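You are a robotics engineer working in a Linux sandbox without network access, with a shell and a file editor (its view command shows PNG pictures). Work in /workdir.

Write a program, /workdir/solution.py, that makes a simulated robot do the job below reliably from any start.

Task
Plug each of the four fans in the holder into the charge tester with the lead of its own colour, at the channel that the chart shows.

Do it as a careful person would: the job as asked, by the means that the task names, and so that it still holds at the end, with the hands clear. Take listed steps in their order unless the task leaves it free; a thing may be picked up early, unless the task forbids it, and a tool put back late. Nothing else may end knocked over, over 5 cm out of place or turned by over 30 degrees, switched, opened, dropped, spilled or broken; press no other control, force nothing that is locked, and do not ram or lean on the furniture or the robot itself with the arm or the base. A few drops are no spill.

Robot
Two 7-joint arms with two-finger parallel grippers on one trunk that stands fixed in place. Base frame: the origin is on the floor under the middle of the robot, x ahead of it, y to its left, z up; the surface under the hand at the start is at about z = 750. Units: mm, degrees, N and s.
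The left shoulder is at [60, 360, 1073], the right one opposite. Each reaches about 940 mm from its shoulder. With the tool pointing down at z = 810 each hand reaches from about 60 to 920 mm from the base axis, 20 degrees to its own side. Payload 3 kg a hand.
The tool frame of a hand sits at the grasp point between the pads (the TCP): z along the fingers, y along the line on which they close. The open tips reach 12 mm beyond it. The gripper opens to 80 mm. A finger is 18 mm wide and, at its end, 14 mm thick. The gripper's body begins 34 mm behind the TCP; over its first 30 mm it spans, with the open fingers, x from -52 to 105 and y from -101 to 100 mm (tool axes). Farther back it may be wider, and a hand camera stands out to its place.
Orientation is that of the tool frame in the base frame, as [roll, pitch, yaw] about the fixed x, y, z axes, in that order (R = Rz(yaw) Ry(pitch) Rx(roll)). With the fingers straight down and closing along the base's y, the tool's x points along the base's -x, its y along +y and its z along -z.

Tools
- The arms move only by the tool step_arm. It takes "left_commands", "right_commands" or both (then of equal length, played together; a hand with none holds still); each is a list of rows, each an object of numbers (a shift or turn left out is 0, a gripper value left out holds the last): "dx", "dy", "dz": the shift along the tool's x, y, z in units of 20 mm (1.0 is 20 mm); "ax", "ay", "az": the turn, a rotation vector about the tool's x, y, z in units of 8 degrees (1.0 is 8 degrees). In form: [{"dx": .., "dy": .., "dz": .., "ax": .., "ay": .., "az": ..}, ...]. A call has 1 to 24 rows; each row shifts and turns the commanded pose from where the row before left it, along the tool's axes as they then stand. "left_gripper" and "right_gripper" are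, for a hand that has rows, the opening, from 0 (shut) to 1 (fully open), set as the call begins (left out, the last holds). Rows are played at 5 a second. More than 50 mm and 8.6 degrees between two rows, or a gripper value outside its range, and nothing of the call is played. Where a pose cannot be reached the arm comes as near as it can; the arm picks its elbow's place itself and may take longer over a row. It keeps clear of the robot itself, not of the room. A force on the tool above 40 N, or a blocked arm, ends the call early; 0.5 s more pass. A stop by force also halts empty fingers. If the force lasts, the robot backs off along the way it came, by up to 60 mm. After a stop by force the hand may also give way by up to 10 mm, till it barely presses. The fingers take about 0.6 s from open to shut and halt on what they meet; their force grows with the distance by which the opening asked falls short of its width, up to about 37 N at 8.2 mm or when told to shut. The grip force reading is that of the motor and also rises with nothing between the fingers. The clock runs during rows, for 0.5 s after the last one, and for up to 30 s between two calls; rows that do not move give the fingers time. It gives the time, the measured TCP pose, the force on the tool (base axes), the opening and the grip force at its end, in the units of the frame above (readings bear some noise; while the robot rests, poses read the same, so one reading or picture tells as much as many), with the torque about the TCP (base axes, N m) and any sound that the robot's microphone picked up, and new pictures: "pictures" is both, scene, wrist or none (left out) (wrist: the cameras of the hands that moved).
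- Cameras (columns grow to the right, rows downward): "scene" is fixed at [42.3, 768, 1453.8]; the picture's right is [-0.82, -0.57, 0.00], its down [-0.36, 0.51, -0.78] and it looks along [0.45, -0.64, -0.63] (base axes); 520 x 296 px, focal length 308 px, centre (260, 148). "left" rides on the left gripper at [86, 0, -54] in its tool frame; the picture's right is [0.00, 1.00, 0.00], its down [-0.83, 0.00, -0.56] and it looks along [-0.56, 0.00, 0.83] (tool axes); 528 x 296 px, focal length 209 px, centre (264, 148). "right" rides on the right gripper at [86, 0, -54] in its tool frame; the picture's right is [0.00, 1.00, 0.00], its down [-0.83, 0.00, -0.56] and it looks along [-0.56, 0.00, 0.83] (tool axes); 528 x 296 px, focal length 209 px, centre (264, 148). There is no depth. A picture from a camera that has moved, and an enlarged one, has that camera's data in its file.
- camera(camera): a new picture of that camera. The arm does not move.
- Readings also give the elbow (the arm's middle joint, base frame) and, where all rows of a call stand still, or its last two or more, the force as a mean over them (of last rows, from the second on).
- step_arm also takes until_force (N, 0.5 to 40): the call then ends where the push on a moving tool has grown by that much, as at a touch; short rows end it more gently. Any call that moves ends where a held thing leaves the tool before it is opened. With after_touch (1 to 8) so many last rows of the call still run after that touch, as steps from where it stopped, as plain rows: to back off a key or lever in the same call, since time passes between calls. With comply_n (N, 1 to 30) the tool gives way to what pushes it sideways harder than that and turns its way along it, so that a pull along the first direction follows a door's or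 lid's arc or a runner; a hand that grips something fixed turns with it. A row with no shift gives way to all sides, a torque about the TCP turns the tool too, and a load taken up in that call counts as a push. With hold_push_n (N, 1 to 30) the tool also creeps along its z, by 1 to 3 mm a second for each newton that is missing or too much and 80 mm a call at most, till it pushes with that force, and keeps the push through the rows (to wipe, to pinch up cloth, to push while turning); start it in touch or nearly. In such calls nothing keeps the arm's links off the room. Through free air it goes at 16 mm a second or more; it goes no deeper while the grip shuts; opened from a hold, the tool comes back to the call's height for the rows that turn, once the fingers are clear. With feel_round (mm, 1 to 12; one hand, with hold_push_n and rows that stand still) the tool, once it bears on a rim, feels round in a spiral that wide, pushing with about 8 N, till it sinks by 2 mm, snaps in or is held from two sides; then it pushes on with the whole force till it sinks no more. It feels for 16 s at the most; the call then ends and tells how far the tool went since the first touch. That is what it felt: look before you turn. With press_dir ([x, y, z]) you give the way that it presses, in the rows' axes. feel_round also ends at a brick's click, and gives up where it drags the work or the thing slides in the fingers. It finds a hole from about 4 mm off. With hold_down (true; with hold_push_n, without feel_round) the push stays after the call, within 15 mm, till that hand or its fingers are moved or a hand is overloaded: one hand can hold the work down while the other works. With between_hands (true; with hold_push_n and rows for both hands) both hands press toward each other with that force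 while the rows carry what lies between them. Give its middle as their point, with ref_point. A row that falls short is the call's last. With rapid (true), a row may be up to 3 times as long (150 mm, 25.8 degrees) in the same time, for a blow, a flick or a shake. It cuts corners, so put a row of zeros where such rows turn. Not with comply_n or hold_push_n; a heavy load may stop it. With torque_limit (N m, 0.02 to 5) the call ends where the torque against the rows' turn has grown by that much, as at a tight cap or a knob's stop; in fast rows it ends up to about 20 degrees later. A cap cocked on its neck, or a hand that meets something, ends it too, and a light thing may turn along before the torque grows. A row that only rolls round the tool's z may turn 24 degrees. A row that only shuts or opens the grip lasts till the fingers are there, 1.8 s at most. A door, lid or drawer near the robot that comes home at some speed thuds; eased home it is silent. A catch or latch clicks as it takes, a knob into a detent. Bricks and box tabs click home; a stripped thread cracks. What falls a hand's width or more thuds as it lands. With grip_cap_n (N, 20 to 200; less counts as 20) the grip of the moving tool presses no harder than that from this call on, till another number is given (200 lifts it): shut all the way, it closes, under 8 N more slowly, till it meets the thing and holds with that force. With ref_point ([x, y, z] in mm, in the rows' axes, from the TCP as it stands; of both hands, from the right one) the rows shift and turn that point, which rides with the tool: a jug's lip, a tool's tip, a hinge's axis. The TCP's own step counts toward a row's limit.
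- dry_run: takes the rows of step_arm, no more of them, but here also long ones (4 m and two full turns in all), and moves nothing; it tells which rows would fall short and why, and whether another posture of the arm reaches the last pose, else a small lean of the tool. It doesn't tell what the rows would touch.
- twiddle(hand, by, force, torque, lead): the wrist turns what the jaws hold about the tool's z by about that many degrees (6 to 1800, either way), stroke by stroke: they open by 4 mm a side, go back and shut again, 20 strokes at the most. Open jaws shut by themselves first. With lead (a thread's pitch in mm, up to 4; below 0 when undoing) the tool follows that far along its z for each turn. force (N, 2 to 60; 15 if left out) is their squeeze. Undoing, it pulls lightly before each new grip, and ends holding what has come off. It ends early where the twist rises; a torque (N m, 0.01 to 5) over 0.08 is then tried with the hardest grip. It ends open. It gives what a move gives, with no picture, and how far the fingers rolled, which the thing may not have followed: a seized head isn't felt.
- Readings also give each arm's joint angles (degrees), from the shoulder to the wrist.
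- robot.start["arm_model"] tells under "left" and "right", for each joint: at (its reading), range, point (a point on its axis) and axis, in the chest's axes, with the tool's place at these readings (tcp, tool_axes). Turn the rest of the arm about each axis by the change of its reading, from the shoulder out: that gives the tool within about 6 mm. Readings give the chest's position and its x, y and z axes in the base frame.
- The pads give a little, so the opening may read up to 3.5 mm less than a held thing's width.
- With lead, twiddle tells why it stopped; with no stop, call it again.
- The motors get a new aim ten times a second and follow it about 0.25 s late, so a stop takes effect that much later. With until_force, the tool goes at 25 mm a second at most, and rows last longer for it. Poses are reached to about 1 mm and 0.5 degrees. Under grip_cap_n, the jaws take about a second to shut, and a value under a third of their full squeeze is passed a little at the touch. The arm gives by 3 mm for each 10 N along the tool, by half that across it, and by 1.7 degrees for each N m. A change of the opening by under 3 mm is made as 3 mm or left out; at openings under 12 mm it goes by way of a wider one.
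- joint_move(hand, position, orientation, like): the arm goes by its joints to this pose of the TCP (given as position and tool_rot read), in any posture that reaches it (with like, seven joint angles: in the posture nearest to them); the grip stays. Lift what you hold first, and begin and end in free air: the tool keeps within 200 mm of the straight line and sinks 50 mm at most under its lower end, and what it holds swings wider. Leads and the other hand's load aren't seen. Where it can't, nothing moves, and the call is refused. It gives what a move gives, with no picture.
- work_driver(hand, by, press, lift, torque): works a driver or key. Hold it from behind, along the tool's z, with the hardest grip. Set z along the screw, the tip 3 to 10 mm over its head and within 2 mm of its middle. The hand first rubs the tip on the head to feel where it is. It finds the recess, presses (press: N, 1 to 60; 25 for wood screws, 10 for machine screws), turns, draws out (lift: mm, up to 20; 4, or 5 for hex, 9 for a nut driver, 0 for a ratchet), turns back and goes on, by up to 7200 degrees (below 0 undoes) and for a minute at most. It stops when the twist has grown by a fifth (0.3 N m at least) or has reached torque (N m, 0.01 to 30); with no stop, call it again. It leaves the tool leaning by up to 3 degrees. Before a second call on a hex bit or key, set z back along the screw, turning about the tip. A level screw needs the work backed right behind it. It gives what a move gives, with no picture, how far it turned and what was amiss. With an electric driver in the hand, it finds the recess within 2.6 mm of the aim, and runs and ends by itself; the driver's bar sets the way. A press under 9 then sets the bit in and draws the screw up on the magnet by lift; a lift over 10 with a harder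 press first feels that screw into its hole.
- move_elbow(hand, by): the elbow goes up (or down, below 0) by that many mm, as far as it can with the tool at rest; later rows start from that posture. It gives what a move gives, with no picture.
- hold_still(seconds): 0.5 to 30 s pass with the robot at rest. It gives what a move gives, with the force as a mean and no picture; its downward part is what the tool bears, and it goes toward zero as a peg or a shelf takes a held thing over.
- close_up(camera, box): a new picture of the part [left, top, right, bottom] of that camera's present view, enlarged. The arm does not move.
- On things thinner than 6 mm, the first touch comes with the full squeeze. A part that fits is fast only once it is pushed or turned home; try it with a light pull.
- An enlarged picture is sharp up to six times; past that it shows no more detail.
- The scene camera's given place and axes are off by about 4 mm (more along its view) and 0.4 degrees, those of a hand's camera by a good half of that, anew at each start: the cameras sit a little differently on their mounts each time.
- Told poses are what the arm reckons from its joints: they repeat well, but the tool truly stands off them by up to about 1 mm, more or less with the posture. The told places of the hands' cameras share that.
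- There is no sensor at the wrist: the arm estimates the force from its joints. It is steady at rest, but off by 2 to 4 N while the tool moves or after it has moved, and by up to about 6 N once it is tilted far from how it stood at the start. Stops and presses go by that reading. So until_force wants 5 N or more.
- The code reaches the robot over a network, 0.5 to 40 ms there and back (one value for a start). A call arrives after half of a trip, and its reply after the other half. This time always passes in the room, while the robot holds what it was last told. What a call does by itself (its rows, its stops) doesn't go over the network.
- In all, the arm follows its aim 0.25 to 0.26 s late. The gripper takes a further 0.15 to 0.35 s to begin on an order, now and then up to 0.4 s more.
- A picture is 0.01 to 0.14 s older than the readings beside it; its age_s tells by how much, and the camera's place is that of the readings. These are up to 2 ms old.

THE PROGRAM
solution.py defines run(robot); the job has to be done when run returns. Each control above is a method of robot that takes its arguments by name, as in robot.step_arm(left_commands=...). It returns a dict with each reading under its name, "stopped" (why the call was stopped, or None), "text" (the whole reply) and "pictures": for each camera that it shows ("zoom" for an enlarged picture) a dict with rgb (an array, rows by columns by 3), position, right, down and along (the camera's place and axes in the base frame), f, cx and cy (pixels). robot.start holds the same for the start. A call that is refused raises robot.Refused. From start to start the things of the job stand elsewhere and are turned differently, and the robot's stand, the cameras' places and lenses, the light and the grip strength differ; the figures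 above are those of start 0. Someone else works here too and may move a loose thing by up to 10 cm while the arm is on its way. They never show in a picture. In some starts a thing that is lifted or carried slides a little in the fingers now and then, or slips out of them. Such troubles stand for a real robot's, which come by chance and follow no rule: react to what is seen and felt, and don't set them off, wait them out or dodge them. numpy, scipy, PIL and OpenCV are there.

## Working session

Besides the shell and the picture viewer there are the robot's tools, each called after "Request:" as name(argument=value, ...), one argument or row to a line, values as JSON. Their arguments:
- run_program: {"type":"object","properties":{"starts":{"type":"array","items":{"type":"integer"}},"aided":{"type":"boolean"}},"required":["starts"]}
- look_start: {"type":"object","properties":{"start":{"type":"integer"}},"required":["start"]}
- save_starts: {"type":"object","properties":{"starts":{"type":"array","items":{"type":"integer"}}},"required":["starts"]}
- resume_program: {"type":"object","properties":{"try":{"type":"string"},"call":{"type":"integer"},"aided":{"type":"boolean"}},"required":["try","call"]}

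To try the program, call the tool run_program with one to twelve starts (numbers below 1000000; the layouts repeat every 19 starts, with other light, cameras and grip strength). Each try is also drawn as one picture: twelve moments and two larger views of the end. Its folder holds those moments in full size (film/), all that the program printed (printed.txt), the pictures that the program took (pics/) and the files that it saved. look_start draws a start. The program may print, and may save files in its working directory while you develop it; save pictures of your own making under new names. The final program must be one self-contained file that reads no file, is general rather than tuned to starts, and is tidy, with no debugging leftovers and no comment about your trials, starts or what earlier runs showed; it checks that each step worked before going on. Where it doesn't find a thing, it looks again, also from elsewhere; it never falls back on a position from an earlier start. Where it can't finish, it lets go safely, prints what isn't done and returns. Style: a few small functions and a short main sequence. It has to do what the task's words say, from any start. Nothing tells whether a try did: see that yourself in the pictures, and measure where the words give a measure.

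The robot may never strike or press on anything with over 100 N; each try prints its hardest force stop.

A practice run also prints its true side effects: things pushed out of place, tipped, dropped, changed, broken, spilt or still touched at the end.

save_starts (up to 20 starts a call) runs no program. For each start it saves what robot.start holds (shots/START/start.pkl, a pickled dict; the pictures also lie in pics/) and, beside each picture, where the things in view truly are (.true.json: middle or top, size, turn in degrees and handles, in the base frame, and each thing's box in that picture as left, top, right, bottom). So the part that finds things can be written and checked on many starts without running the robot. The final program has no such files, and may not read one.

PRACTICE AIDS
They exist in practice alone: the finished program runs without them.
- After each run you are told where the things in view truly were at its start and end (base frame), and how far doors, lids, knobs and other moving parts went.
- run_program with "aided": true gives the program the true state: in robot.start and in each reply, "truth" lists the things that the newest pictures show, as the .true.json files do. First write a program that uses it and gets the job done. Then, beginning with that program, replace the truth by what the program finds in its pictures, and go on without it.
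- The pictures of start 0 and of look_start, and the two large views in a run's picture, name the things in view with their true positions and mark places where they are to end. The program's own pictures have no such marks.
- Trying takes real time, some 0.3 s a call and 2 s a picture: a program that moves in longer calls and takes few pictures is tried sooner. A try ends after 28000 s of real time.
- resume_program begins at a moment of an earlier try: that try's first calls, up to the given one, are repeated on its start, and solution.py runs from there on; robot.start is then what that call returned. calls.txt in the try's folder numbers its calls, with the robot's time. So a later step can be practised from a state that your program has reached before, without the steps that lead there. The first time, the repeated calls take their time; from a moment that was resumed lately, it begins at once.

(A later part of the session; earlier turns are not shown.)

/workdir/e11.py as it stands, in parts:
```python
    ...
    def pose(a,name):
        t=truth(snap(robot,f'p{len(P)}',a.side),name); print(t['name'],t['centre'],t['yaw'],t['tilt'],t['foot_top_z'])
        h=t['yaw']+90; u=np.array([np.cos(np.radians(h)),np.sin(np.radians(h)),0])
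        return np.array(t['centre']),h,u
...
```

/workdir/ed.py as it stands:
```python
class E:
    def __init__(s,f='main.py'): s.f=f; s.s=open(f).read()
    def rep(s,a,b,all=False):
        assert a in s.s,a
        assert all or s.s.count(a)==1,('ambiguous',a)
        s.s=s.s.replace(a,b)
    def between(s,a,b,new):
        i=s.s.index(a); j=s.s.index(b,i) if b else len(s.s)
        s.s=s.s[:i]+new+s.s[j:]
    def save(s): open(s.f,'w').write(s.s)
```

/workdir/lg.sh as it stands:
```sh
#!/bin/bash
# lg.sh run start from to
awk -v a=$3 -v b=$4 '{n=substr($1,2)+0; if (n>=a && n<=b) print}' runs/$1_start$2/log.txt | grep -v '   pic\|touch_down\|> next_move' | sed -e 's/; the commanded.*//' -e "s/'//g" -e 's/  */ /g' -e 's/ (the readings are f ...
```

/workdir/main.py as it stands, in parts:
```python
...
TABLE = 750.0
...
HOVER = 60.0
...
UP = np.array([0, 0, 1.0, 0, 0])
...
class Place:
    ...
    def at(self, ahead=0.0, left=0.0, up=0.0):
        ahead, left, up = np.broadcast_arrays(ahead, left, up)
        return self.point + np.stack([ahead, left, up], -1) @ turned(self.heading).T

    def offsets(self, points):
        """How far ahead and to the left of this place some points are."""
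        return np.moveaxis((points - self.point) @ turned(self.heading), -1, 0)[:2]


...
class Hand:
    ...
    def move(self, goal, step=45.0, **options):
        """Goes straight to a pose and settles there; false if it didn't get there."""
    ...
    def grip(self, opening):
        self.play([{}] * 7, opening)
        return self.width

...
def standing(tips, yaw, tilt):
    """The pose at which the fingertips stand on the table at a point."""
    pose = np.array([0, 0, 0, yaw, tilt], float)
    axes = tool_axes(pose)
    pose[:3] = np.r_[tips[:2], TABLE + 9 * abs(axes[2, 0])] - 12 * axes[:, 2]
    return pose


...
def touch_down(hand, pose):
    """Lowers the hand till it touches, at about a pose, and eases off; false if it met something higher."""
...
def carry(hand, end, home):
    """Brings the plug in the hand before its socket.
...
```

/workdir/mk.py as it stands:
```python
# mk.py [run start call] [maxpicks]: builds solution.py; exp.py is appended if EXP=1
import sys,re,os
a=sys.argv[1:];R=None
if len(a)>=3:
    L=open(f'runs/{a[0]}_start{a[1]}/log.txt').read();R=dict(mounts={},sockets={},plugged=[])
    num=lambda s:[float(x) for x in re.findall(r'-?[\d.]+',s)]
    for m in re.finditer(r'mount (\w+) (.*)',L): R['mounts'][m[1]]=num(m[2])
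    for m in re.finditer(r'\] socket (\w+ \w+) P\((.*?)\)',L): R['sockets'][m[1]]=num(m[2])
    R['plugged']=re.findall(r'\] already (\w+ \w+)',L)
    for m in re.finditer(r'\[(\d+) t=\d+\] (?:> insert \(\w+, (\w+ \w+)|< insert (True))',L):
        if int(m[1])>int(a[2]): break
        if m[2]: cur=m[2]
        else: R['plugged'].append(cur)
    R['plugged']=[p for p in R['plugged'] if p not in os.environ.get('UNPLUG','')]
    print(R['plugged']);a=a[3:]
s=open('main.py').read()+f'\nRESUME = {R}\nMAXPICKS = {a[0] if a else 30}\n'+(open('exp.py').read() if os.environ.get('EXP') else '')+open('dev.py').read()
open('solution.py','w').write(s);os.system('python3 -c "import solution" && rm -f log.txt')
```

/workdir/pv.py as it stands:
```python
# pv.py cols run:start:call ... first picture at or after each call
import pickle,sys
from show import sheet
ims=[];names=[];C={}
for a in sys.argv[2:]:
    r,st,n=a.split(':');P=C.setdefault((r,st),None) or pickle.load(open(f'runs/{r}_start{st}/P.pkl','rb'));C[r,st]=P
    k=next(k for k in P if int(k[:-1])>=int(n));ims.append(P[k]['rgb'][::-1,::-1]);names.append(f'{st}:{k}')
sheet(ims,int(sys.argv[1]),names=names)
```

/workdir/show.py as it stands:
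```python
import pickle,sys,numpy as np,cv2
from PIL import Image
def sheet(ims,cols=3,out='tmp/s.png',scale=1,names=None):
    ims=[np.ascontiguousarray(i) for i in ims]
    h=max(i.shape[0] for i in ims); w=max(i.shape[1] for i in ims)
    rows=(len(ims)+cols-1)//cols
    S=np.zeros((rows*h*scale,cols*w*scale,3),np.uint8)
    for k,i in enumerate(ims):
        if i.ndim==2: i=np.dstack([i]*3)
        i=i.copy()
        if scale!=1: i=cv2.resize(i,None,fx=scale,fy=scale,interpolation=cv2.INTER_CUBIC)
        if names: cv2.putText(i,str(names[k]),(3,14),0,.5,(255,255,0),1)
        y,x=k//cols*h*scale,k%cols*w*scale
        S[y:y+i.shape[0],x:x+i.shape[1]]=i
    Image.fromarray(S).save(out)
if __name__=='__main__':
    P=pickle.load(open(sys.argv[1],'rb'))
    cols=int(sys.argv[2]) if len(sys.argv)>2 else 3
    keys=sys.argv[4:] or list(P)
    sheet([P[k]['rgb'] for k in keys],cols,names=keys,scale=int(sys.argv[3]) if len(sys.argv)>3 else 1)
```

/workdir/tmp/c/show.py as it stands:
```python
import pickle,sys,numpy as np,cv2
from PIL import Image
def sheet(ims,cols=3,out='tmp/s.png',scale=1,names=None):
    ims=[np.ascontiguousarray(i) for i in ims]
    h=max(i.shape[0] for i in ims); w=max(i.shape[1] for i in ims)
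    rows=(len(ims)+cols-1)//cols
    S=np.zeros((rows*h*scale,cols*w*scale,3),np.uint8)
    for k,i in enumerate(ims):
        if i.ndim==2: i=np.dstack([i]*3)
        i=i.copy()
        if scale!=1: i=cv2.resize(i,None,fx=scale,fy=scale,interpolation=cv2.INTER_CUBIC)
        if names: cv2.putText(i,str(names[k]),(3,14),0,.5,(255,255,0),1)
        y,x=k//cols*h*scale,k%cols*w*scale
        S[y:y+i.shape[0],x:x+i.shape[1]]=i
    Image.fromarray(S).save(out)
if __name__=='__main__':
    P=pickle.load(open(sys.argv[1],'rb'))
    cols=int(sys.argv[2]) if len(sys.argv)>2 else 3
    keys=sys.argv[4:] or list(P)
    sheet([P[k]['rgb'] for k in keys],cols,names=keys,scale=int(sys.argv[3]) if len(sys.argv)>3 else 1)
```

Request:
resume_program(
  try="026_start29",
  call=234,
  aided=true,
)

```text
start 29: the program ran to its end; ended at 585 s after 109 calls; force stops 1, the hardest at 40 N; side effects: none; picture: runs/028_start29/film.png
truly, at the start (base frame, mm): white lead middle [444.0, 71.0, 752.0]; small white plug middle [485.0, 327.0, 754.0], turned -9.0 degrees; wide white plug middle [423.0, -191.0, 754.0], turned 173.0 degrees; pink lead middle [327.0, 4.0, 752.0]; small pink plug middle [319.0, 268.0, 754.0], turned 2.0 degrees; purple lead middle [446.0, -3.0, 754.0]; small purple plug middle [467.0, 256.0, 754.0], turned -8.0 degrees; wide purple plug middle [445.0, -267.0, 754.0], turned 179.0 degrees; black lead middle [452.0, 56.0, 756.0]; small black plug middle [444.0, 315.0, 754.0], turned -1.0 degrees; wide black plug middle [484.0, -207.0, 754.0], turned -175.0 degrees; pink test fan middle [598.0, 214.0, 804.0], turned -180.0 degrees; purple test fan middle [598.0, 138.0, 804.0], turned -180.0 degrees; white test fan middle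 [598.0, 290.0, 804.0], turned -180.0 degrees; black test fan middle [598.0, 62.0, 804.0], turned -180.0 degrees; wiring chart middle [810.0, -23.0, 883.0], turned -91.0 degrees
truly, at the end (base frame, mm): white lead middle [412.0, 85.0, 768.0]; small white plug middle [501.0, 289.0, 796.0], turned -89.0 degrees; wide white plug middle [368.0, -165.0, 754.0], turned 176.0 degrees; pink lead middle [362.0, 25.0, 763.0]; small pink plug middle [499.0, 213.0, 796.0], turned -88.0 degrees; wide pink plug middle [333.0, -232.0, 754.0], turned -179.0 degrees; purple lead middle [400.0, 17.0, 769.0]; small purple plug middle [502.0, 139.0, 796.0], turned -91.0 degrees; wide purple plug middle [501.0, -69.0, 797.0], turned -90.0 degrees; black lead middle [374.0, 41.0, 763.0]; small black plug middle [502.0, 62.0, 797.0], turned -90.0 degrees; wide black plug middle [439.0, -135.0, 754.0], turned -137.0 degrees; red tape gun middle [459.0, 524.0, 779.0], turned 10.0 degrees; white test fan middle [598.0, 290.0, 804.0], turned -180.0 degrees; black test fan middle [598.0, 62.0, 804.0], turned 180.0 degrees; shipping label middle [680.0, 670.0, 825.0], turned -90.0 degrees
dev abort
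```

```bash
cd /workdir && python3 sm.py 028; ./lg.sh 028 29 1 24 | sed -e 's/q \[[^]]*\]//' | cut -c1-130 | grep -v 'find wide [w]\|find wide p'; python3 pv.py 2 028:29:4 028:29:18
```

```text
028_start29 |6 TUG wbl(463,-140,764,-4,15) NF:wbl |20 wpu(443,-262,-94)P15 >(373,-276) |42 wpu(377,-271,-94)S6 OKf WRONG:wbl |70 TUG wbl(398,-88,765,-60,25) |86 wwh(415,-176,-82)P-15 >(365,-164) RuntimeError: dev abort |end 582s cpu 26
[1 t=391] . j r 0 [ 427.7 -199.5 1001.9] [-180. -28. -180.] w 80.0 F [1.3 1.6 0. ]  {hand: right, position: [427.375, -199.925, 10
[2 t=392] . s r 3 [ 426.9 -200.5 1001. ] [180. -28. 180.] w 0.0 F [ 1.9 1.8 -0.5]  {right_gripper: 0.0} 
[3 t=393] . s r 3 [ 427.5 -199.8 1001.5] [180. -28. 180.] w 0.0 F [ 0.9 1.3 -0.2]  
[5 t=393] find wide black at [ 483.4 -201.9 754. ] h -79 err [-1.9 -1.5] 1.0 z [750.0, 759.0] tilt 90
[6 t=393] > tug (right, wide black, [ 463.3 -139.7 763.9 -3.6 15. ], 59.0) 
[7 t=400] . s r 8 [ 463.4 -139.7 823.8] [-180. 15. 177.] w 59.5 F [0.8 0.4 0.2]  {right_gripper: 0.7375} 
[8 t=401] . s r 3 [ 463.5 -139.7 799. ] [-180. 15. 177.] w 59.5 F [1.6 1.9 1.3]  
[9 t=404] . s r 8 [ 463. -139.8 774.4] [-180. 15. 176.] w 59.5 F [ 0.7 -0.6 0.6]  {until_force: 10} 
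[10 t=405] . s r 3 [ 464.1 -139.4 773.4] [180. 15. 177.] w 59.5 F [ 0.6 -0.1 0.5]  
[11 t=408] . s r 17 [ 463.5 -139.5 763.7] [-180. 15. 176.] w 59.5 F [-0.2 0.9 3.2]  {until_force: 5} 
[12 t=410] . s r 3 [ 463.4 -139.6 763.7] [-180. 15. 176.] w 59.5 F [-0.2 0.2 0.4]  
[13 t=412] . s r 7 [ 463.4 -139.5 764. ] [-180. 15. 176.] w 0.3 F [0.2 0.6 1.2]  {right_gripper: 0.0} 
[14 t=415] . s r 7 [ 463.3 -139.5 764.1] [-180. 15. 176.] w 59.2 F [-0.2 0.6 0.2]  {right_gripper: 0.7375} 
[14 t=415] < tug None
[15 t=416] . s r 5 [ 462.7 -139.5 869.6] [-180. 15. 176.] w 59.2 F [1.6 0.5 1. ]  
[16 t=418] . j r 0 [ 427.3 -200.5 1001.8] [180. -28. 180.] w 59.2 F [0.7 1.5 0.3]  {hand: right, position: [427.375, -199.925, 100
[17 t=420] . s r 3 [ 427.5 -199.7 1001.2] [ 180. -28. -180.] w 0.0 F [1.2 0.6 1. ]  {right_gripper: 0.0} 
[19 t=420] find wide black None truth {name: wide black plug, centre: [498.0, -199.0, 754.0], size: [16.0, 9.0, 37.0], yaw: -156.0
[20 t=420] > pick (right, wide purple, P([ 443.4 -261.9 754. ] -94), Grasp(pinch=True, turn=90, tilt=15)) 
[21 t=426] . s r 8 [ 442.5 -266.2 824.2] [-180. 15. 176.] w 49.3 F [1.8 0.9 1.3]  {right_gripper: 0.6125} 
[22 t=426] fit 0.85 at [ 442.9 -262.9 754.5] h -94 err [-0.4 -2.6] 1.0 z [750.0, 759.0] tilt 90
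[23 t=429] . s r 3 [ 441.3 -267.4 798.5] [180. 15. 176.] w 49.3 F [0.5 1.7 0.7]  
[24 t=431] . s r 7 [ 441.9 -267.6 774.4] [-180. 15. 176.] w 49.3 F [0.6 1.7 0.6]  {until_force: 10} 
```

View /workdir/tmp/s.png

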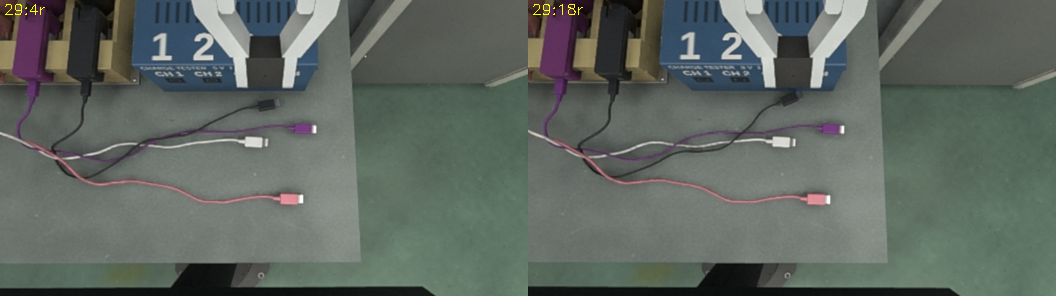

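```bash
cd /workdir && python3 - <<'E'
from ed import E
e=E()
e.between('''    end.decoys.append(np.r_[pose[:2], TABLE])''','def carry(','''    end.misses.clear()
    end.decoys.append(np.r_[pose[:2], TABLE])
    goal = standing(end.socket.at(-180, end.socket.offsets(pose[:3])[1] - 50 * hand.outward), pose[3], 0)
    if hand.move(pose + HOVER * UP, opening=opening) and touch_down(hand, pose):
        hand.grip(0)
        if hand.move(hand.pose + 15 * UP, step=5, until_force=10):
            hand.move(goal + 15 * UP, step=10, until_force=10)
        hand.grip(opening)


''')
e.save()
E
python3 mk.py
```

```text
(no output)
```

Request:
run_program(
  starts=[39,48,30,31,32,34,35,36,37],
  aided=true,
)

```text
start 39: the program ran to its end; ended at 750 s after 418 calls; force stops 1, the hardest at 40 N; side effects: none; picture: runs/029_start39/film.png
truly, at the start (base frame, mm): white lead middle [454.0, 154.0, 752.0]; wide white plug middle [403.0, -106.0, 754.0], turned 170.0 degrees; pink lead middle [324.0, 8.0, 754.0]; wide pink plug middle [336.0, -258.0, 754.0], turned 178.0 degrees; purple lead middle [452.0, 55.0, 753.0]; wide purple plug middle [421.0, -208.0, 754.0], turned 173.0 degrees; black lead middle [328.0, 12.0, 752.0]; wide black plug middle [300.0, -254.0, 754.0], turned 175.0 degrees; pink test fan middle [598.0, 264.0, 804.0], turned -180.0 degrees; white test fan middle [598.0, 340.0, 804.0], turned -180.0 degrees; purple test fan middle [598.0, 188.0, 804.0], turned -180.0 degrees; black test fan middle [598.0, 112.0, 804.0], turned -180.0 degrees; wiring chart middle [810.0, 31.0, 883.0], turned -93.0 degrees
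truly, at the end (base frame, mm): white lead middle [422.0, 135.0, 768.0]; small white plug middle [502.0, 341.0, 796.0], turned -90.0 degrees; wide white plug middle [501.0, -73.0, 797.0], turned -90.0 degrees; pink lead middle [433.0, 41.0, 780.0]; small pink plug middle [502.0, 264.0, 796.0], turned -89.0 degrees; wide pink plug middle [501.0, -181.0, 797.0], turned -90.0 degrees; purple lead middle [424.0, 30.0, 770.0]; small purple plug middle [502.0, 188.0, 796.0], turned -90.0 degrees; wide purple plug middle [500.0, -19.0, 797.0], turned -90.0 degrees; black lead middle [408.0, -36.0, 770.0]; small black plug middle [502.0, 112.0, 797.0], turned -90.0 degrees; wide black plug middle [501.0, -127.0, 797.0], turned -90.0 degrees; red tape gun middle [459.0, 574.0, 779.0], turned 10.0 degrees; white test fan middle [598.0, 340.0, 804.0], turned 180.0 degrees; pink test fan middle [598.0, 264.0, 804.0], turned -180.0 degrees; shipping label middle [680.0, 720.0, 825.0], turned -90.0 degrees

start 48: the program ran to its end; ended at 887 s after 473 calls; force stops 1, the hardest at 40 N; side effects: none; picture: runs/029_start48/film.png
truly, at the start (base frame, mm): white lead middle [444.0, 72.0, 752.0]; small white plug middle [485.0, 327.0, 754.0], turned -9.0 degrees; wide white plug middle [423.0, -191.0, 754.0], turned 173.0 degrees; pink lead middle [327.0, 4.0, 752.0]; small pink plug middle [319.0, 268.0, 754.0], turned 2.0 degrees; wide pink plug middle [334.0, -263.0, 754.0], turned -178.0 degrees; purple lead middle [446.0, -3.0, 754.0]; small purple plug middle [467.0, 256.0, 754.0], turned -8.0 degrees; wide purple plug middle [445.0, -267.0, 754.0], turned 179.0 degrees; black lead middle [452.0, 56.0, 756.0]; small black plug middle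 [444.0, 315.0, 754.0], turned -1.0 degrees; wide black plug middle [484.0, -206.0, 754.0], turned -175.0 degrees; purple test fan middle [598.0, 138.0, 804.0], turned -180.0 degrees; pink test fan middle [598.0, 214.0, 804.0], turned -180.0 degrees; black test fan middle [598.0, 62.0, 804.0], turned -180.0 degrees; white test fan middle [598.0, 290.0, 804.0], turned -180.0 degrees
truly, at the end (base frame, mm): white lead middle [421.0, 83.0, 770.0]; small white plug middle [502.0, 291.0, 796.0], turned -90.0 degrees; wide white plug middle [501.0, -123.0, 797.0], turned -90.0 degrees; pink lead middle [429.0, -4.0, 789.0]; small pink plug middle [502.0, 214.0, 796.0], turned -89.0 degrees; wide pink plug middle [501.0, -231.0, 797.0], turned -90.0 degrees; purple lead middle [435.0, 25.0, 769.0]; small purple plug middle [502.0, 138.0, 797.0], turned -90.0 degrees; wide purple plug middle [501.0, -69.0, 797.0], turned -90.0 degrees; black lead middle [415.0, 5.0, 771.0]; small black plug middle [502.0, 62.0, 797.0], turned -90.0 degrees; wide black plug middle [501.0, -177.0, 796.0], turned -90.0 degrees; red tape gun middle [459.0, 524.0, 779.0], turned 10.0 degrees; white test fan middle [598.0, 290.0, 804.0], turned -180.0 degrees; pink test fan middle [598.0, 214.0, 804.0], turned -180.0 degrees; label feeder middle [706.0, 670.0, 787.0], turned -90.0 degrees

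start 30: the program ran to its end; ended at 823 s after 443 calls; force stops 1, the hardest at 40 N; side effects: none; picture: runs/029_start30/film.png
truly, at the start (base frame, mm): white lead middle [524.0, 8.0, 753.0]; small white plug middle [499.0, 271.0, 754.0], turned 3.0 degrees; wide white plug middle [547.0, -259.0, 754.0], turned -175.0 degrees; pink lead middle [403.0, 26.0, 752.0]; wide pink plug middle [399.0, -241.0, 754.0], turned 179.0 degrees; purple lead middle [564.0, 122.0, 752.0]; small purple plug middle [565.0, 386.0, 754.0], turned 0.0 degrees; wide purple plug middle [562.0, -146.0, 754.0], turned 180.0 degrees; black lead middle [499.0, 106.0, 752.0]; small black plug middle [528.0, 367.0, 754.0], turned -3.0 degrees; wide black plug middle [470.0, -160.0, 754.0], turned 174.0 degrees; pink test fan middle [698.0, 264.0, 804.0], turned -180.0 degrees; purple test fan middle [698.0, 188.0, 804.0], turned -180.0 degrees; white test fan middle [698.0, 340.0, 804.0], turned -180.0 degrees; black test fan middle [698.0, 112.0, 804.0], turned -180.0 degrees; red tape gun middle [559.0, 574.0, 779.0], turned 10.0 degrees
truly, at the end (base frame, mm): white lead middle [523.0, 133.0, 767.0]; small white plug middle [602.0, 340.0, 796.0], turned -90.0 degrees; wide white plug middle [601.0, -73.0, 796.0], turned -90.0 degrees; pink lead middle [531.0, 43.0, 775.0]; small pink plug middle [602.0, 263.0, 796.0], turned -90.0 degrees; wide pink plug middle [601.0, -181.0, 797.0], turned -90.0 degrees; purple lead middle [473.0, 91.0, 769.0]; small purple plug middle [602.0, 188.0, 796.0], turned -90.0 degrees; wide purple plug middle [601.0, -19.0, 797.0], turned -90.0 degrees; black lead middle [497.0, 29.0, 770.0]; small black plug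 middle [602.0, 112.0, 796.0], turned -90.0 degrees; wide black plug middle [601.0, -127.0, 797.0], turned -90.0 degrees; red tape gun middle [559.0, 574.0, 779.0], turned 10.0 degrees; white test fan middle [698.0, 340.0, 804.0], turned 180.0 degrees; pink test fan middle [698.0, 264.0, 804.0], turned -180.0 degrees

start 31: the program ran to its end; ended at 826 s after 444 calls; force stops 0; side effects: none; picture: runs/029_start31/film.png
truly, at the start (base frame, mm): white lead middle [469.0, 156.0, 752.0]; small white plug middle [504.0, 416.0, 754.0], turned -9.0 degrees; wide white plug middle [427.0, -105.0, 754.0], turned 176.0 degrees; pink lead middle [366.0, 33.0, 752.0]; small pink plug middle [321.0, 292.0, 754.0], turned 10.0 degrees; wide pink plug middle [409.0, -230.0, 754.0], turned -171.0 degrees; purple lead middle [448.0, 28.0, 752.0]; small purple plug middle [435.0, 291.0, 754.0], turned 3.0 degrees; wide purple plug middle [469.0, -238.0, 754.0], turned -176.0 degrees; black lead middle [403.0, 139.0, 752.0]; small black plug middle [428.0, 401.0, 754.0], turned -5.0 degrees; wide black plug middle [348.0, -120.0, 754.0], turned 160.0 degrees; purple test fan middle [598.0, 188.0, 804.0], turned -180.0 degrees; pink test fan middle [598.0, 264.0, 804.0], turned -180.0 degrees; black test fan middle [598.0, 112.0, 804.0], turned -180.0 degrees; white test fan middle [598.0, 340.0, 804.0], turned -180.0 degrees
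truly, at the end (base frame, mm): white lead middle [424.0, 134.0, 767.0]; small white plug middle [502.0, 341.0, 796.0], turned -90.0 degrees; wide white plug middle [500.0, -73.0, 796.0], turned -90.0 degrees; pink lead middle [435.0, 44.0, 777.0]; small pink plug middle [501.0, 264.0, 796.0], turned -90.0 degrees; wide pink plug middle [501.0, -181.0, 796.0], turned -90.0 degrees; purple lead middle [426.0, 18.0, 769.0]; small purple plug middle [502.0, 188.0, 796.0], turned -90.0 degrees; wide purple plug middle [501.0, -19.0, 797.0], turned -90.0 degrees; black lead middle [373.0, -3.0, 769.0]; small black plug middle [502.0, 112.0, 796.0], turned -90.0 degrees; wide black plug middle [501.0, -127.0, 797.0], turned -90.0 degrees; red tape gun middle [459.0, 574.0, 779.0], turned 10.0 degrees; white test fan middle [598.0, 340.0, 804.0], turned 180.0 degrees; pink test fan middle [598.0, 264.0, 804.0], turned -180.0 degrees; shipping label middle [680.0, 720.0, 825.0], turned -90.0 degrees

start 32: the program ran to its end; ended at 783 s after 420 calls; force stops 1, the hardest at 40 N; side effects: none; picture: runs/029_start32/film.png
truly, at the start (base frame, mm): white lead middle [461.0, 52.0, 752.0]; small white plug middle [466.0, 315.0, 754.0], turned 1.0 degrees; wide white plug middle [455.0, -214.0, 754.0], turned 179.0 degrees; pink lead middle [359.0, -36.0, 752.0]; wide pink plug middle [348.0, -303.0, 754.0], turned 178.0 degrees; purple lead middle [517.0, 68.0, 753.0]; small purple plug middle [531.0, 330.0, 754.0], turned -4.0 degrees; wide purple plug middle [482.0, -195.0, 755.0], turned 164.0 degrees; black lead middle [468.0, -14.0, 752.0]; small black plug middle [425.0, 241.0, 754.0], turned -1.0 degrees; wide black plug middle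 [532.0, -269.0, 754.0], turned -169.0 degrees; pink test fan middle [648.0, 214.0, 804.0], turned -180.0 degrees; purple test fan middle [648.0, 138.0, 804.0], turned -180.0 degrees; white test fan middle [648.0, 290.0, 804.0], turned -180.0 degrees; black test fan middle [648.0, 62.0, 804.0], turned -180.0 degrees
truly, at the end (base frame, mm): white lead middle [472.0, 84.0, 768.0]; small white plug middle [552.0, 290.0, 796.0], turned -90.0 degrees; wide white plug middle [550.0, -123.0, 797.0], turned -90.0 degrees; pink lead middle [482.0, -9.0, 780.0]; small pink plug middle [552.0, 214.0, 796.0], turned -89.0 degrees; wide pink plug middle [551.0, -231.0, 797.0], turned -90.0 degrees; purple lead middle [421.0, 39.0, 767.0]; small purple plug middle [552.0, 138.0, 796.0], turned -90.0 degrees; wide purple plug middle [551.0, -69.0, 797.0], turned -90.0 degrees; black lead middle [455.0, -60.0, 770.0]; small black plug middle [552.0, 62.0, 796.0], turned -90.0 degrees; wide black plug middle [551.0, -177.0, 797.0], turned -90.0 degrees; red tape gun middle [509.0, 524.0, 779.0], turned 10.0 degrees; white test fan middle [648.0, 290.0, 804.0], turned -180.0 degrees; shipping label middle [730.0, 670.0, 825.0], turned -90.0 degrees; pink test fan middle [648.0, 214.0, 804.0], turned -180.0 degrees
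truly, parts that move: brown carton right top flap turns from 90 (shut) to 0 (open) degrees: -0 at the start, -0 to -0 on the way, -0 at the end

start 34: the program ran to its end; ended at 774 s after 424 calls; force stops 1, the hardest at 40 N; side effects: none; picture: runs/029_start34/film.png
truly, at the start (base frame, mm): white lead middle [411.0, 132.0, 752.0]; wide white plug middle [415.0, -135.0, 754.0], turned -179.0 degrees; pink lead middle [296.0, 111.0, 752.0]; wide pink plug middle [269.0, -155.0, 754.0], turned 174.0 degrees; purple lead middle [472.0, 23.0, 752.0]; small purple plug middle [459.0, 286.0, 754.0], turned 3.0 degrees; wide purple plug middle [486.0, -245.0, 754.0], turned -177.0 degrees; black lead middle [354.0, 54.0, 752.0]; wide black plug middle [320.0, -212.0, 754.0], turned 173.0 degrees; pink test fan middle [598.0, 264.0, 804.0], turned -180.0 degrees; white test fan middle [598.0, 340.0, 804.0], turned -180.0 degrees; purple test fan middle [598.0, 188.0, 804.0], turned -180.0 degrees; black test fan middle [598.0, 112.0, 804.0], turned -180.0 degrees; red tape gun middle [459.0, 574.0, 779.0], turned 10.0 degrees; wiring chart middle [814.0, 84.0, 883.0], turned -89.0 degrees
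truly, at the end (base frame, mm): white lead middle [422.0, 134.0, 768.0]; small white plug middle [502.0, 341.0, 796.0], turned -90.0 degrees; wide white plug middle [501.0, -73.0, 797.0], turned -90.0 degrees; pink lead middle [429.0, 42.0, 784.0]; small pink plug middle [502.0, 264.0, 796.0], turned -90.0 degrees; wide pink plug middle [500.0, -181.0, 797.0], turned -90.0 degrees; purple lead middle [372.0, 71.0, 766.0]; small purple plug middle [502.0, 188.0, 796.0], turned -90.0 degrees; wide purple plug middle [501.0, -19.0, 797.0], turned -90.0 degrees; black lead middle [399.0, -15.0, 774.0]; small black plug middle [502.0, 112.0, 796.0], turned -90.0 degrees; wide black plug middle [501.0, -127.0, 797.0], turned -90.0 degrees; red tape gun middle [459.0, 574.0, 779.0], turned 10.0 degrees; white test fan middle [598.0, 340.0, 804.0], turned 180.0 degrees; pink test fan middle [598.0, 264.0, 804.0], turned -180.0 degrees; shipping label middle [680.0, 720.0, 825.0], turned -90.0 degrees

start 35: the program ran to its end; ended at 838 s after 451 calls; force stops 1, the hardest at 40 N; side effects: none; picture: runs/029_start35/film.png
truly, at the start (base frame, mm): white lead middle [402.0, -31.0, 753.0]; small white plug middle [442.0, 229.0, 754.0], turned -18.0 degrees; wide white plug middle [368.0, -296.0, 754.0], turned 174.0 degrees; pink lead middle [310.0, 50.0, 752.0]; wide pink plug middle [287.0, -217.0, 754.0], turned 175.0 degrees; purple lead middle [422.0, 31.0, 754.0]; small purple plug middle [418.0, 291.0, 756.0], turned -12.0 degrees; wide purple plug middle [433.0, -233.0, 754.0], turned -179.0 degrees; black lead middle [399.0, 80.0, 752.0]; small black plug middle [428.0, 340.0, 754.0], turned -3.0 degrees; wide black plug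 middle [359.0, -182.0, 754.0], turned 165.0 degrees; pink test fan middle [598.0, 214.0, 804.0], turned -180.0 degrees; white test fan middle [598.0, 290.0, 804.0], turned -180.0 degrees; purple test fan middle [598.0, 138.0, 804.0], turned -180.0 degrees; wiring chart middle [818.0, -66.0, 883.0], turned -91.0 degrees; black test fan middle [598.0, 62.0, 804.0], turned -180.0 degrees
truly, at the end (base frame, mm): white lead middle [421.0, 84.0, 768.0]; small white plug middle [502.0, 290.0, 796.0], turned -90.0 degrees; wide white plug middle [501.0, -123.0, 797.0], turned -90.0 degrees; pink lead middle [432.0, -6.0, 787.0]; small pink plug middle [502.0, 214.0, 796.0], turned -90.0 degrees; wide pink plug middle [501.0, -231.0, 797.0], turned -90.0 degrees; purple lead middle [373.0, 54.0, 767.0]; small purple plug middle [502.0, 138.0, 796.0], turned -90.0 degrees; wide purple plug middle [501.0, -69.0, 796.0], turned -90.0 degrees; black lead middle [435.0, -11.0, 771.0]; small black plug middle [502.0, 62.0, 797.0], turned -90.0 degrees; wide black plug middle [501.0, -177.0, 797.0], turned -90.0 degrees; red tape gun middle [459.0, 524.0, 779.0], turned 10.0 degrees; white test fan middle [598.0, 290.0, 804.0], turned -180.0 degrees; shipping label middle [680.0, 670.0, 825.0], turned -90.0 degrees; pink test fan middle [598.0, 214.0, 804.0], turned -180.0 degrees

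start 36: the program ran to its end; ended at 780 s after 419 calls; force stops 2, the hardest at 40 N; side effects: none; picture: runs/029_start36/film.png
truly, at the start (base frame, mm): white lead middle [431.0, 63.0, 752.0]; small white plug middle [440.0, 327.0, 754.0], turned -2.0 degrees; wide white plug middle [422.0, -204.0, 754.0], turned 178.0 degrees; pink lead middle [315.0, 118.0, 752.0]; wide pink plug middle [330.0, -149.0, 754.0], turned -171.0 degrees; purple lead middle [470.0, 149.0, 752.0]; small purple plug middle [463.0, 413.0, 754.0], turned 1.0 degrees; wide purple plug middle [477.0, -119.0, 754.0], turned -179.0 degrees; black lead middle [334.0, 61.0, 752.0]; small black plug middle [363.0, 324.0, 754.0], turned -6.0 degrees; wide black plug middle [303.0, -204.0, 754.0], turned 174.0 degrees; purple test fan middle [598.0, 238.0, 804.0], turned -180.0 degrees; pink test fan middle [598.0, 314.0, 804.0], turned -180.0 degrees; black test fan middle [598.0, 162.0, 804.0], turned -180.0 degrees; white test fan middle [598.0, 390.0, 804.0], turned -180.0 degrees; wiring chart middle [821.0, 119.0, 883.0], turned -89.0 degrees
truly, at the end (base frame, mm): white lead middle [421.0, 184.0, 769.0]; small white plug middle [502.0, 390.0, 797.0], turned -90.0 degrees; wide white plug middle [500.0, -23.0, 797.0], turned -90.0 degrees; pink lead middle [430.0, 91.0, 785.0]; small pink plug middle [502.0, 313.0, 796.0], turned -89.0 degrees; wide pink plug middle [500.0, -131.0, 797.0], turned -90.0 degrees; purple lead middle [375.0, 158.0, 766.0]; small purple plug middle [502.0, 238.0, 796.0], turned -90.0 degrees; wide purple plug middle [501.0, 31.0, 797.0], turned -90.0 degrees; black lead middle [404.0, 21.0, 772.0]; small black plug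 middle [502.0, 162.0, 796.0], turned -90.0 degrees; wide black plug middle [501.0, -77.0, 797.0], turned -90.0 degrees; white test fan middle [598.0, 390.0, 804.0], turned 180.0 degrees; red tape gun middle [459.0, 624.0, 779.0], turned 10.0 degrees; pink test fan middle [598.0, 314.0, 804.0], turned -180.0 degrees; purple test fan middle [598.0, 238.0, 804.0], turned -180.0 degrees

start 37: the program ran to its end; ended at 825 s after 443 calls; force stops 0; side effects: none; picture: runs/029_start37/film.png
truly, at the start (base frame, mm): white lead middle [368.0, 3.0, 752.0]; small white plug middle [326.0, 264.0, 754.0], turned 9.0 degrees; wide white plug middle [410.0, -261.0, 754.0], turned -171.0 degrees; pink lead middle [428.0, 22.0, 753.0]; small pink plug middle [385.0, 279.0, 754.0], turned 9.0 degrees; wide pink plug middle [452.0, -242.0, 754.0], turned -176.0 degrees; purple lead middle [509.0, 92.0, 752.0]; small purple plug middle [526.0, 356.0, 754.0], turned -4.0 degrees; wide purple plug middle [491.0, -175.0, 754.0], turned 176.0 degrees; black lead middle [413.0, 72.0, 752.0]; small black plug middle [401.0, 332.0, 754.0], turned 3.0 degrees; wide black plug middle [418.0, -192.0, 754.0], turned -179.0 degrees; pink test fan middle [648.0, 264.0, 804.0], turned -180.0 degrees; white test fan middle [648.0, 340.0, 804.0], turned -180.0 degrees; purple test fan middle [648.0, 188.0, 804.0], turned -180.0 degrees; black test fan middle [648.0, 112.0, 804.0], turned -180.0 degrees
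truly, at the end (base frame, mm): white lead middle [475.0, 130.0, 768.0]; small white plug middle [552.0, 341.0, 796.0], turned -90.0 degrees; wide white plug middle [551.0, -73.0, 797.0], turned -90.0 degrees; pink lead middle [480.0, 43.0, 777.0]; small pink plug middle [552.0, 264.0, 796.0], turned -89.0 degrees; wide pink plug middle [551.0, -181.0, 796.0], turned -90.0 degrees; purple lead middle [421.0, 96.0, 769.0]; small purple plug middle [552.0, 189.0, 796.0], turned -90.0 degrees; wide purple plug middle [550.0, -19.0, 797.0], turned -90.0 degrees; black lead middle [447.0, 8.0, 769.0]; small black plug middle [552.0, 112.0, 797.0], turned -90.0 degrees; wide black plug middle [551.0, -127.0, 797.0], turned -90.0 degrees; red tape gun middle [509.0, 574.0, 779.0], turned 10.0 degrees; white test fan middle [648.0, 340.0, 804.0], turned 180.0 degrees; pink test fan middle [648.0, 264.0, 804.0], turned -180.0 degrees
```

```bash
cd /workdir; cp main.py main_v6.py; python3 sm.py 029 | sed 's/ ph ph ph ph ph ph ph ph/ 8ph/'
```

```text
029_start30 |41 sbl(528,361,86)P-15 >(451,320) NF:sbl |61 spu(565,381,86)P15 >(443,368) |83 sbl(440,323,135)S0 OKf |114 spu(443,361,124)S0 OK |143 swh(496,266,83)S0 >(451,328) |170 spi(406,287,86)S0 OK |197 swh(451,329,94)S0 !40N@208 OK |225 wpu(559,-120,-71)P15 >(451,-99) |246 wpu(454,-96,-98)S6 OK |273 wwh(509,-123,-75)S25 FAIL >(443,-107) |301 wwh(442,-107,-98)S6 OK |329 wbl(474,-161,-109)S6 OKf |358 wpi(400,-176,-94)S6 OK 8ph |end 823s cpu 66
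029_start31 |47 sbl(427,397,82)P-15 >(374,328) |68 sbl(368,330,120)S0 OKf |97 spu(434,287,94)P-15 >(374,272) |119 spu(372,272,105)S0 OKf |148 spi(320,289,98)S25 OK |177 swh(502,413,79)P15 >(382,384) |200 swh(383,386,105)S0 OKf |230 wpu(468,-233,-86)P15 >(360,-242) |251 wpu(360,-240,-105)S6 OKf |279 wwh(421,-112,-79)P-15 >(336,-98) |301 wwh(336,-91,-98)S6 pitch95 OKf |327 wbl(342,-164,-116)S6 OKf |357 wpi(403,-196,-82)S6 pitch94 OKf 8ph |end 826s cpu 61
029_start32 |45 spu(530,324,86)P15 >(384,302) |65 sbl(425,238,94)S0 OKf |94 spu(389,304,98)S0 !40N@105 OK |122 spi(369,224,90)S0 OKf |151 swh(466,312,90)P-15 >(400,310) |171 swh(400,310,98)S0 OKf |202 wbl(524,-238,-71)P25 >(400,-244) |224 wpu(481,-186,-71)P15 >(400,-172) |246 wpu(403,-170,-86)S6 OKf |276 wwh(455,-182,-90)S15 OKf |304 wbl(398,-279,-82)S6 OKf |334 wpi(349,-219,-90)S6 OKf 8ph |end 783s cpu 60
029_start34 |44 sbl(387,312,86)S0 OKf |74 spu(459,283,94)P15 >(359,256) |97 spu(360,257,98)S0 OKf |125 spi(321,370,86)S0 OKf |154 swh(406,393,90)S0 OK |182 wpu(487,-237,-90)P15 >(360,-242) |205 wpu(364,-242,-101)S6 OKf |233 wwh(416,-130,-90)P-15 >(344,-106) |255 wwh(346,-100,-101)S6 !40N@265 pitch94 OKf |284 wpi(271,-149,-94)S6 >(384,-194) |310 wbl(326,-228,-101)S6 OKf |337 wpi(384,-177,-98)S6 OKf 8ph |end 774s cpu 53
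029_start35 |45 sbl(427,335,86)P-15 >(367,262) |68 sbl(359,263,135)S0 !40N@79 OKf |98 spu(409,288,75)S25 OKf |128 swh(444,224,83)P15 >(383,278) |149 spi(332,308,86)S0 OKf |176 swh(385,279,94)S0 OKf |205 wpu(433,-229,-90)P15 >(319,-148) |231 wpu(319,-150,-139)F-6 OK |258 wwh(383,-181,-94)P-15 >(319,-140) |280 wwh(319,-138,-113)S6 OKf |309 wpi(288,-208,-94)S15 >(391,-244) |335 wbl(357,-183,-90)S6 pitch96 OKf |365 wpi(392,-246,-82)S6 OK 8ph |end 838s cpu 61
029_start36 |47 spu(462,410,90)P15 >(398,435) |69 sbl(362,321,86)S15 !40N@79 OKf |98 spu(399,435,94)S0 OK |123 swh(439,325,86)P15 >(382,379) |145 spi(316,381,90)S0 OK |171 swh(384,380,94)S0 OKf |203 wpu(478,-86,-101)P25 >(351,-56) |229 wpu(352,-64,-131)F-6 !40N@239 OKf |257 wwh(421,-81,-86)P-15 >(367,-64) |279 wwh(368,-61,-98)S6 OKf |307 wbl(304,-199,-98)S6 OK |335 wpi(327,-128,-86)S6 OKf 8ph |end 780s cpu 57
029_start37 |40 spu(525,351,86)P15 >(433,384) |62 sbl(401,328,94)S0 OKf |92 spu(433,385,94)S0 OK |119 swh(326,260,101)S15 >(417,328) |145 spi(378,277,71)S0 OKf |174 swh(416,332,90)S0 OK |203 wpu(489,-94,-67)P15 >(361,-74) |225 wpu(364,-73,-94)S6 OKf |254 wwh(391,-123,-90)S6 pitch95 OKf |282 wbl(425,-206,-98)S6 FAIL >(385,-242) |310 wbl(387,-238,-113)S6 OKf |336 wpi(444,-171,-82)P-15 >(401,-170) |357 wpi(402,-168,-94)S6 OKf 8ph |end 825s cpu 56
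029_start39 |41 spu(484,310,86)P15 >(391,312) |62 sbl(351,270,86)S15 OKf |91 spu(393,317,101)S0 OK |118 spi(309,268,90)S25 !40N@127 OK |144 swh(494,391,53)P15 >(375,384) |166 swh(383,402,67)S0 OK |196 wpu(424,-174,-90)P-15 >(359,-138) |217 wpu(357,-139,-120)S6 FAIL >(359,-234) |246 wpu(359,-234,-90)S6 OKf |277 wwh(402,-80,-86)S6 OKf |305 wbl(302,-249,-98)S25 OKf |334 wpi(340,-177,-112)S6 OK 8ph |end 750s cpu 58
029_start48 |45 spu(467,252,82)P15 >(359,222) |66 sbl(443,311,86)P15 >(391,286) |89 sbl(392,298,116)S0 OKf |117 spu(345,247,98)S0 OKf |146 spi(323,265,90)S25 OK |174 swh(472,308,53)P15 >(367,286) |196 swh(369,308,105)S0 OKf |227 TUG wbl(470,-160,765,-12,25) |243 TUG wbl(456,-130,765,-28,25) |259 wpu(445,-260,-90)P15 >(303,-156) |284 wpu(301,-161,-146)F-6 OKf |314 wwh(424,-177,-90)P-15 >(303,-140) |335 wwh(303,-141,-105)S6 OKf |361 wbl(383,-129,-34)S6 pitch94 OKf |389 wpi(333,-237,-90)S6 !40N@398 OKf 8ph |end 887s cpu 76
```

View /workdir/runs/029_start48/film.png

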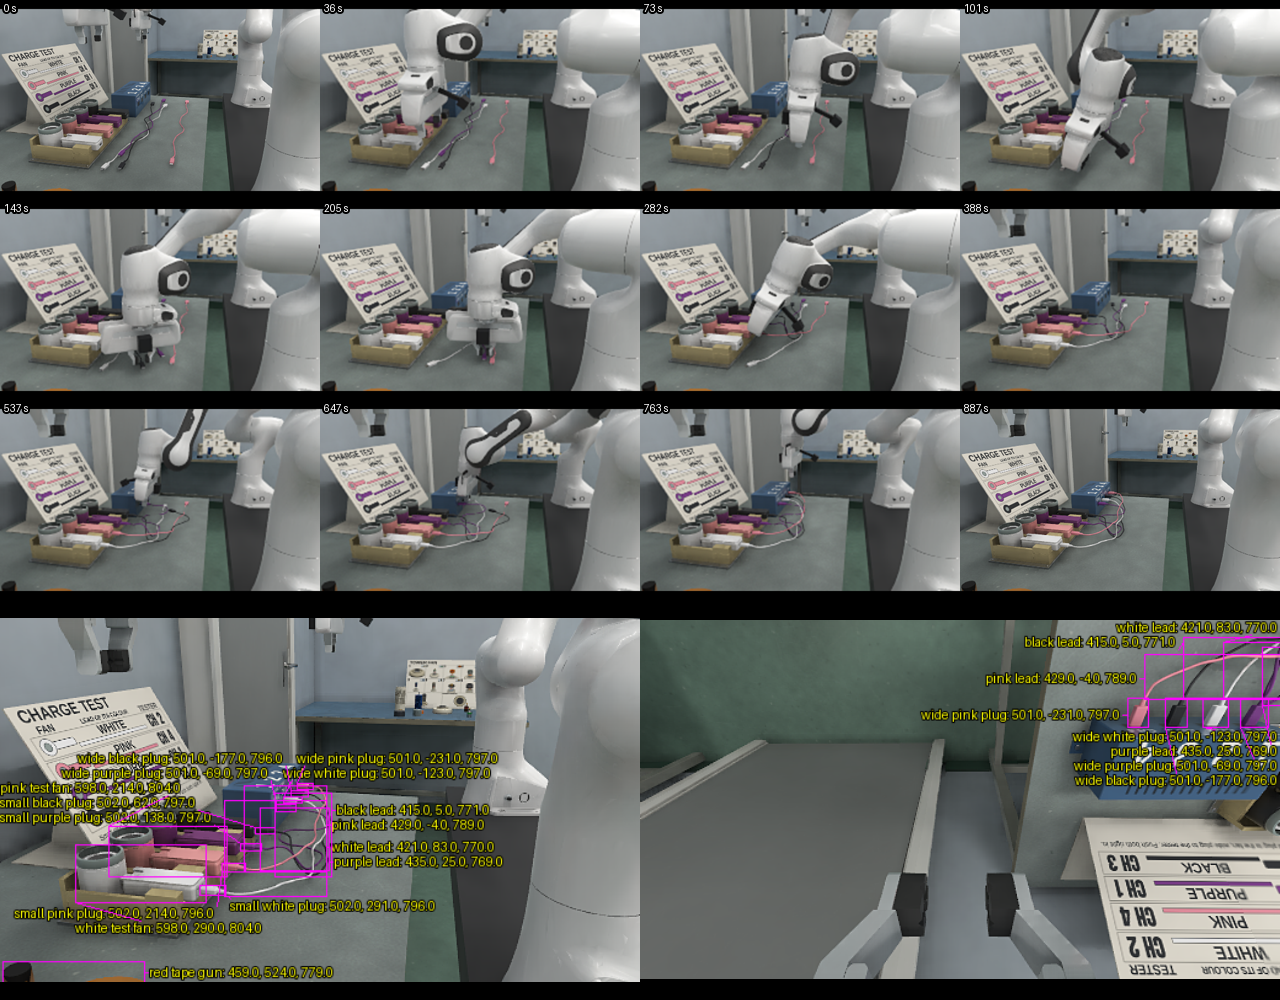

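```bash
cd /workdir && for a in "30 283 294" "37 292 303" "39 226 238"; do ./lg.sh 029 $a | sed -e 's/q \[[^]]*\]//' | cut -c1-140; echo; done
```

```text
[283 t=506] . s r 7 [ 508.2 -115.4 770. ] [180. 25. 107.] w 15.5 F [-0.4 -0.6 0.9]  {right_gripper: 0.18125} 
[284 t=510] . s r 17 [ 508.3 -115.6 764.8] [-180. 25. 107.] w 15.5 F [-3.5 -0.2 17.3]  {until_force: 18} 
[285 t=512] . s r 7 [ 508.1 -115.6 764.7] [180. 25. 107.] w 15.2 F [-4.3 -0.9 20.3]  {right_gripper: 0.0} 
[285 t=512] < pick P([ 509.9 -122.2 754.5] -73)
[285 t=512] > insert (right, wide white, P([ 509.9 -122.2 754.5] -73), Grasp(pinch=False, turn=0, tilt=25)) 
[286 t=514] . s r 5 [ 508. -116. 798.1] [180. 25. 107.] w 15.2 F [-0.3 0.2 1. ]  
[287 t=514] INHAND rel [ 3. -10. -10.1] yaw -163.0 tilt 90 h 9.0 hand tilt 25 w 15.2
[287 t=514] < insert False
[287 t=514] > lay (right, wide white, P([ 442.9 -107.2 754. ] -99), Grasp(pinch=False, turn=0, tilt=25)) 
[288 t=515] . s r 3 [ 507.9 -116.2 804.7] [180. 25. 107.] w 15.2 F [-0.2 -0.3 0.6]  
[289 t=517] . s r 7 [ 443.3 -100. 804.8] [-180. 25. 81.] w 15.2 F [ 0.6 -0.1 1.1]  
[290 t=518] . s r 3 [ 444.8 -100.5 799.7] [-180. 25. 81.] w 15.2 F [-1.2 -0.7 1.2]  
[291 t=520] . s r 8 [ 444. -100.5 775.3] [180. 25. 81.] w 15.2 F [-0.2 -1.6 0.4]  {until_force: 10} 
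[292 t=521] . s r 3 [ 443.8 -100.4 773.8] [-180. 25. 81.] w 15.2 F [ 0.6 -0.4 0. ]  
[293 t=525] . s r 16 [ 443.7 -100. 764.8] [-180. 25. 81.] w 15.2 F [-0.5 0.5 0.8]  {until_force: 5} SR 15: F changed by as much as was asked
[294 t=526] . s r 3 [ 443.5 -100. 765.8] [-180. 25. 81.] w 15.2 F [-0.3 0.7 -0.1]  

[292 t=528] . s r 16 [ 425.1 -201.6 763.3] [-180. 6. 84.] w 15.8 F [-4.9 -0.5 16.5]  {until_force: 18} 
[293 t=531] . s r 7 [ 425.3 -201.6 763.3] [180. 6. 84.] w 15.2 F [-5.6 -0.5 19.7]  {right_gripper: 0.0} 
[293 t=531] < pick P([ 424.5 -205.2 754.5] -96)
[293 t=531] > insert (right, wide black, P([ 424.5 -205.2 754.5] -96), Grasp(pinch=False, turn=0, tilt=6)) 
[294 t=532] . s r 5 [ 425. -201.7 796.6] [-180. 6. 84.] w 15.2 F [-0.5 -0.6 -1.7]  
[295 t=532] INHAND rel [ -1. -10.3 -8.6] yaw 174.0 tilt 90 h 10.0 hand tilt 6 w 15.2
[295 t=532] < insert False
[295 t=532] > lay (right, wide black, P([ 385. -242.2 754. ] -97), Grasp(pinch=False, turn=0, tilt=6)) 
[296 t=533] . s r 3 [ 425. -201.5 802.7] [-180. 6. 84.] w 15.2 F [ 0. -0.5 -2.3]  
[297 t=535] . s r 6 [ 385.6 -239. 802.9] [-180. 6. 83.] w 15.2 F [-1.6 2. -1.4]  
[298 t=536] . s r 3 [ 385.7 -239. 797.6] [180. 6. 83.] w 15.2 F [-1.7 1.3 0.6]  
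[299 t=538] . s r 7 [ 384.7 -238.8 773.6] [180. 6. 83.] w 15.2 F [0.4 0.2 1.9]  {until_force: 10} 
[300 t=539] . s r 3 [ 385.5 -239.5 772.7] [180. 6. 82.] w 15.2 F [0.1 2.1 0.8]  
[301 t=543] . s r 17 [ 385.3 -238.6 763.3] [-180. 6. 83.] w 15.2 F [-0.3 0.5 1.4]  {until_force: 5} SR 15: F changed by as much as was asked
[302 t=544] . s r 3 [ 385.3 -238.3 764.3] [-180. 6. 83.] w 15.2 F [-0.2 0.9 0.3]  
[303 t=546] . s r 7 [ 385.2 -238.4 764.3] [180. 6. 83.] w 24.2 F [0.3 0.7 1. ]  {right_gripper: 0.3} 
[303 t=546] < lay None

[226 t=377] . s r 3 [ 358.5 -136.1 768. ] [180. 6. 60.] w 24.0 F [-1. 1.6 0.7]  
[227 t=380] . s r 7 [ 358.5 -136.1 768. ] [180. 6. 60.] w 15.6 F [-1. 1.6 0.6]  {right_gripper: 0.18125} 
[228 t=383] . s r 16 [ 358.2 -137. 763.1] [-180. 6. 60.] w 15.8 F [-1.5 3. 16.7]  {until_force: 18} 
[229 t=386] . s r 7 [ 358.2 -137. 763.1] [-180. 6. 60.] w 15.4 F [-1.5 2.6 20.9]  {right_gripper: 0.0} 
[229 t=386] < pick P([ 356.4 -139.4 754.5] -120)
[229 t=386] > insert (right, wide purple, P([ 356.4 -139.4 754.5] -120), Grasp(pinch=False, turn=0, tilt=6)) 
[230 t=387] . s r 5 [ 357.3 -137.5 796.9] [-180. 6. 60.] w 15.2 F [ 1.6 0.1 -0.2]  
[231 t=387] INHAND rel [-4.3 -7.5 -8.9] yaw 150.0 tilt 90 h 9.0 hand tilt 6 w 15.2
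[231 t=387] < insert False
[231 t=387] > lay (right, wide purple, P([ 359.4 -233.9 754. ] -93), Grasp(pinch=False, turn=0, tilt=6)) 
[232 t=388] . s r 3 [ 357.5 -137.4 802.5] [-180. 6. 60.] w 15.2 F [-0.2 1.1 1.6]  
[233 t=391] . s r 9 [ 360.3 -230.5 802.4] [-180. 6. 87.] w 15.2 F [-0.3 1.7 0.2]  
[234 t=392] . s r 3 [ 359.4 -230.8 797.9] [-180. 6. 87.] w 15.2 F [0.1 0.4 0.9]  
[235 t=394] . s r 8 [ 359.4 -230.8 773.8] [-180. 6. 87.] w 15.2 F [0.2 0.3 1.5]  {until_force: 10} 
[236 t=395] . s r 3 [ 359.5 -230.9 772.7] [-180. 6. 87.] w 15.2 F [0.1 1.9 0.7]  
[237 t=399] . s r 17 [ 359.7 -231. 763.1] [-180. 6. 87.] w 15.2 F [ 0. -0.4 0.9]  {until_force: 5} SR 15: F changed by as much as was asked
[238 t=400] . s r 3 [ 359.2 -231. 764.3] [180. 6. 87.] w 15.2 F [0. 1. 1.2]  
```

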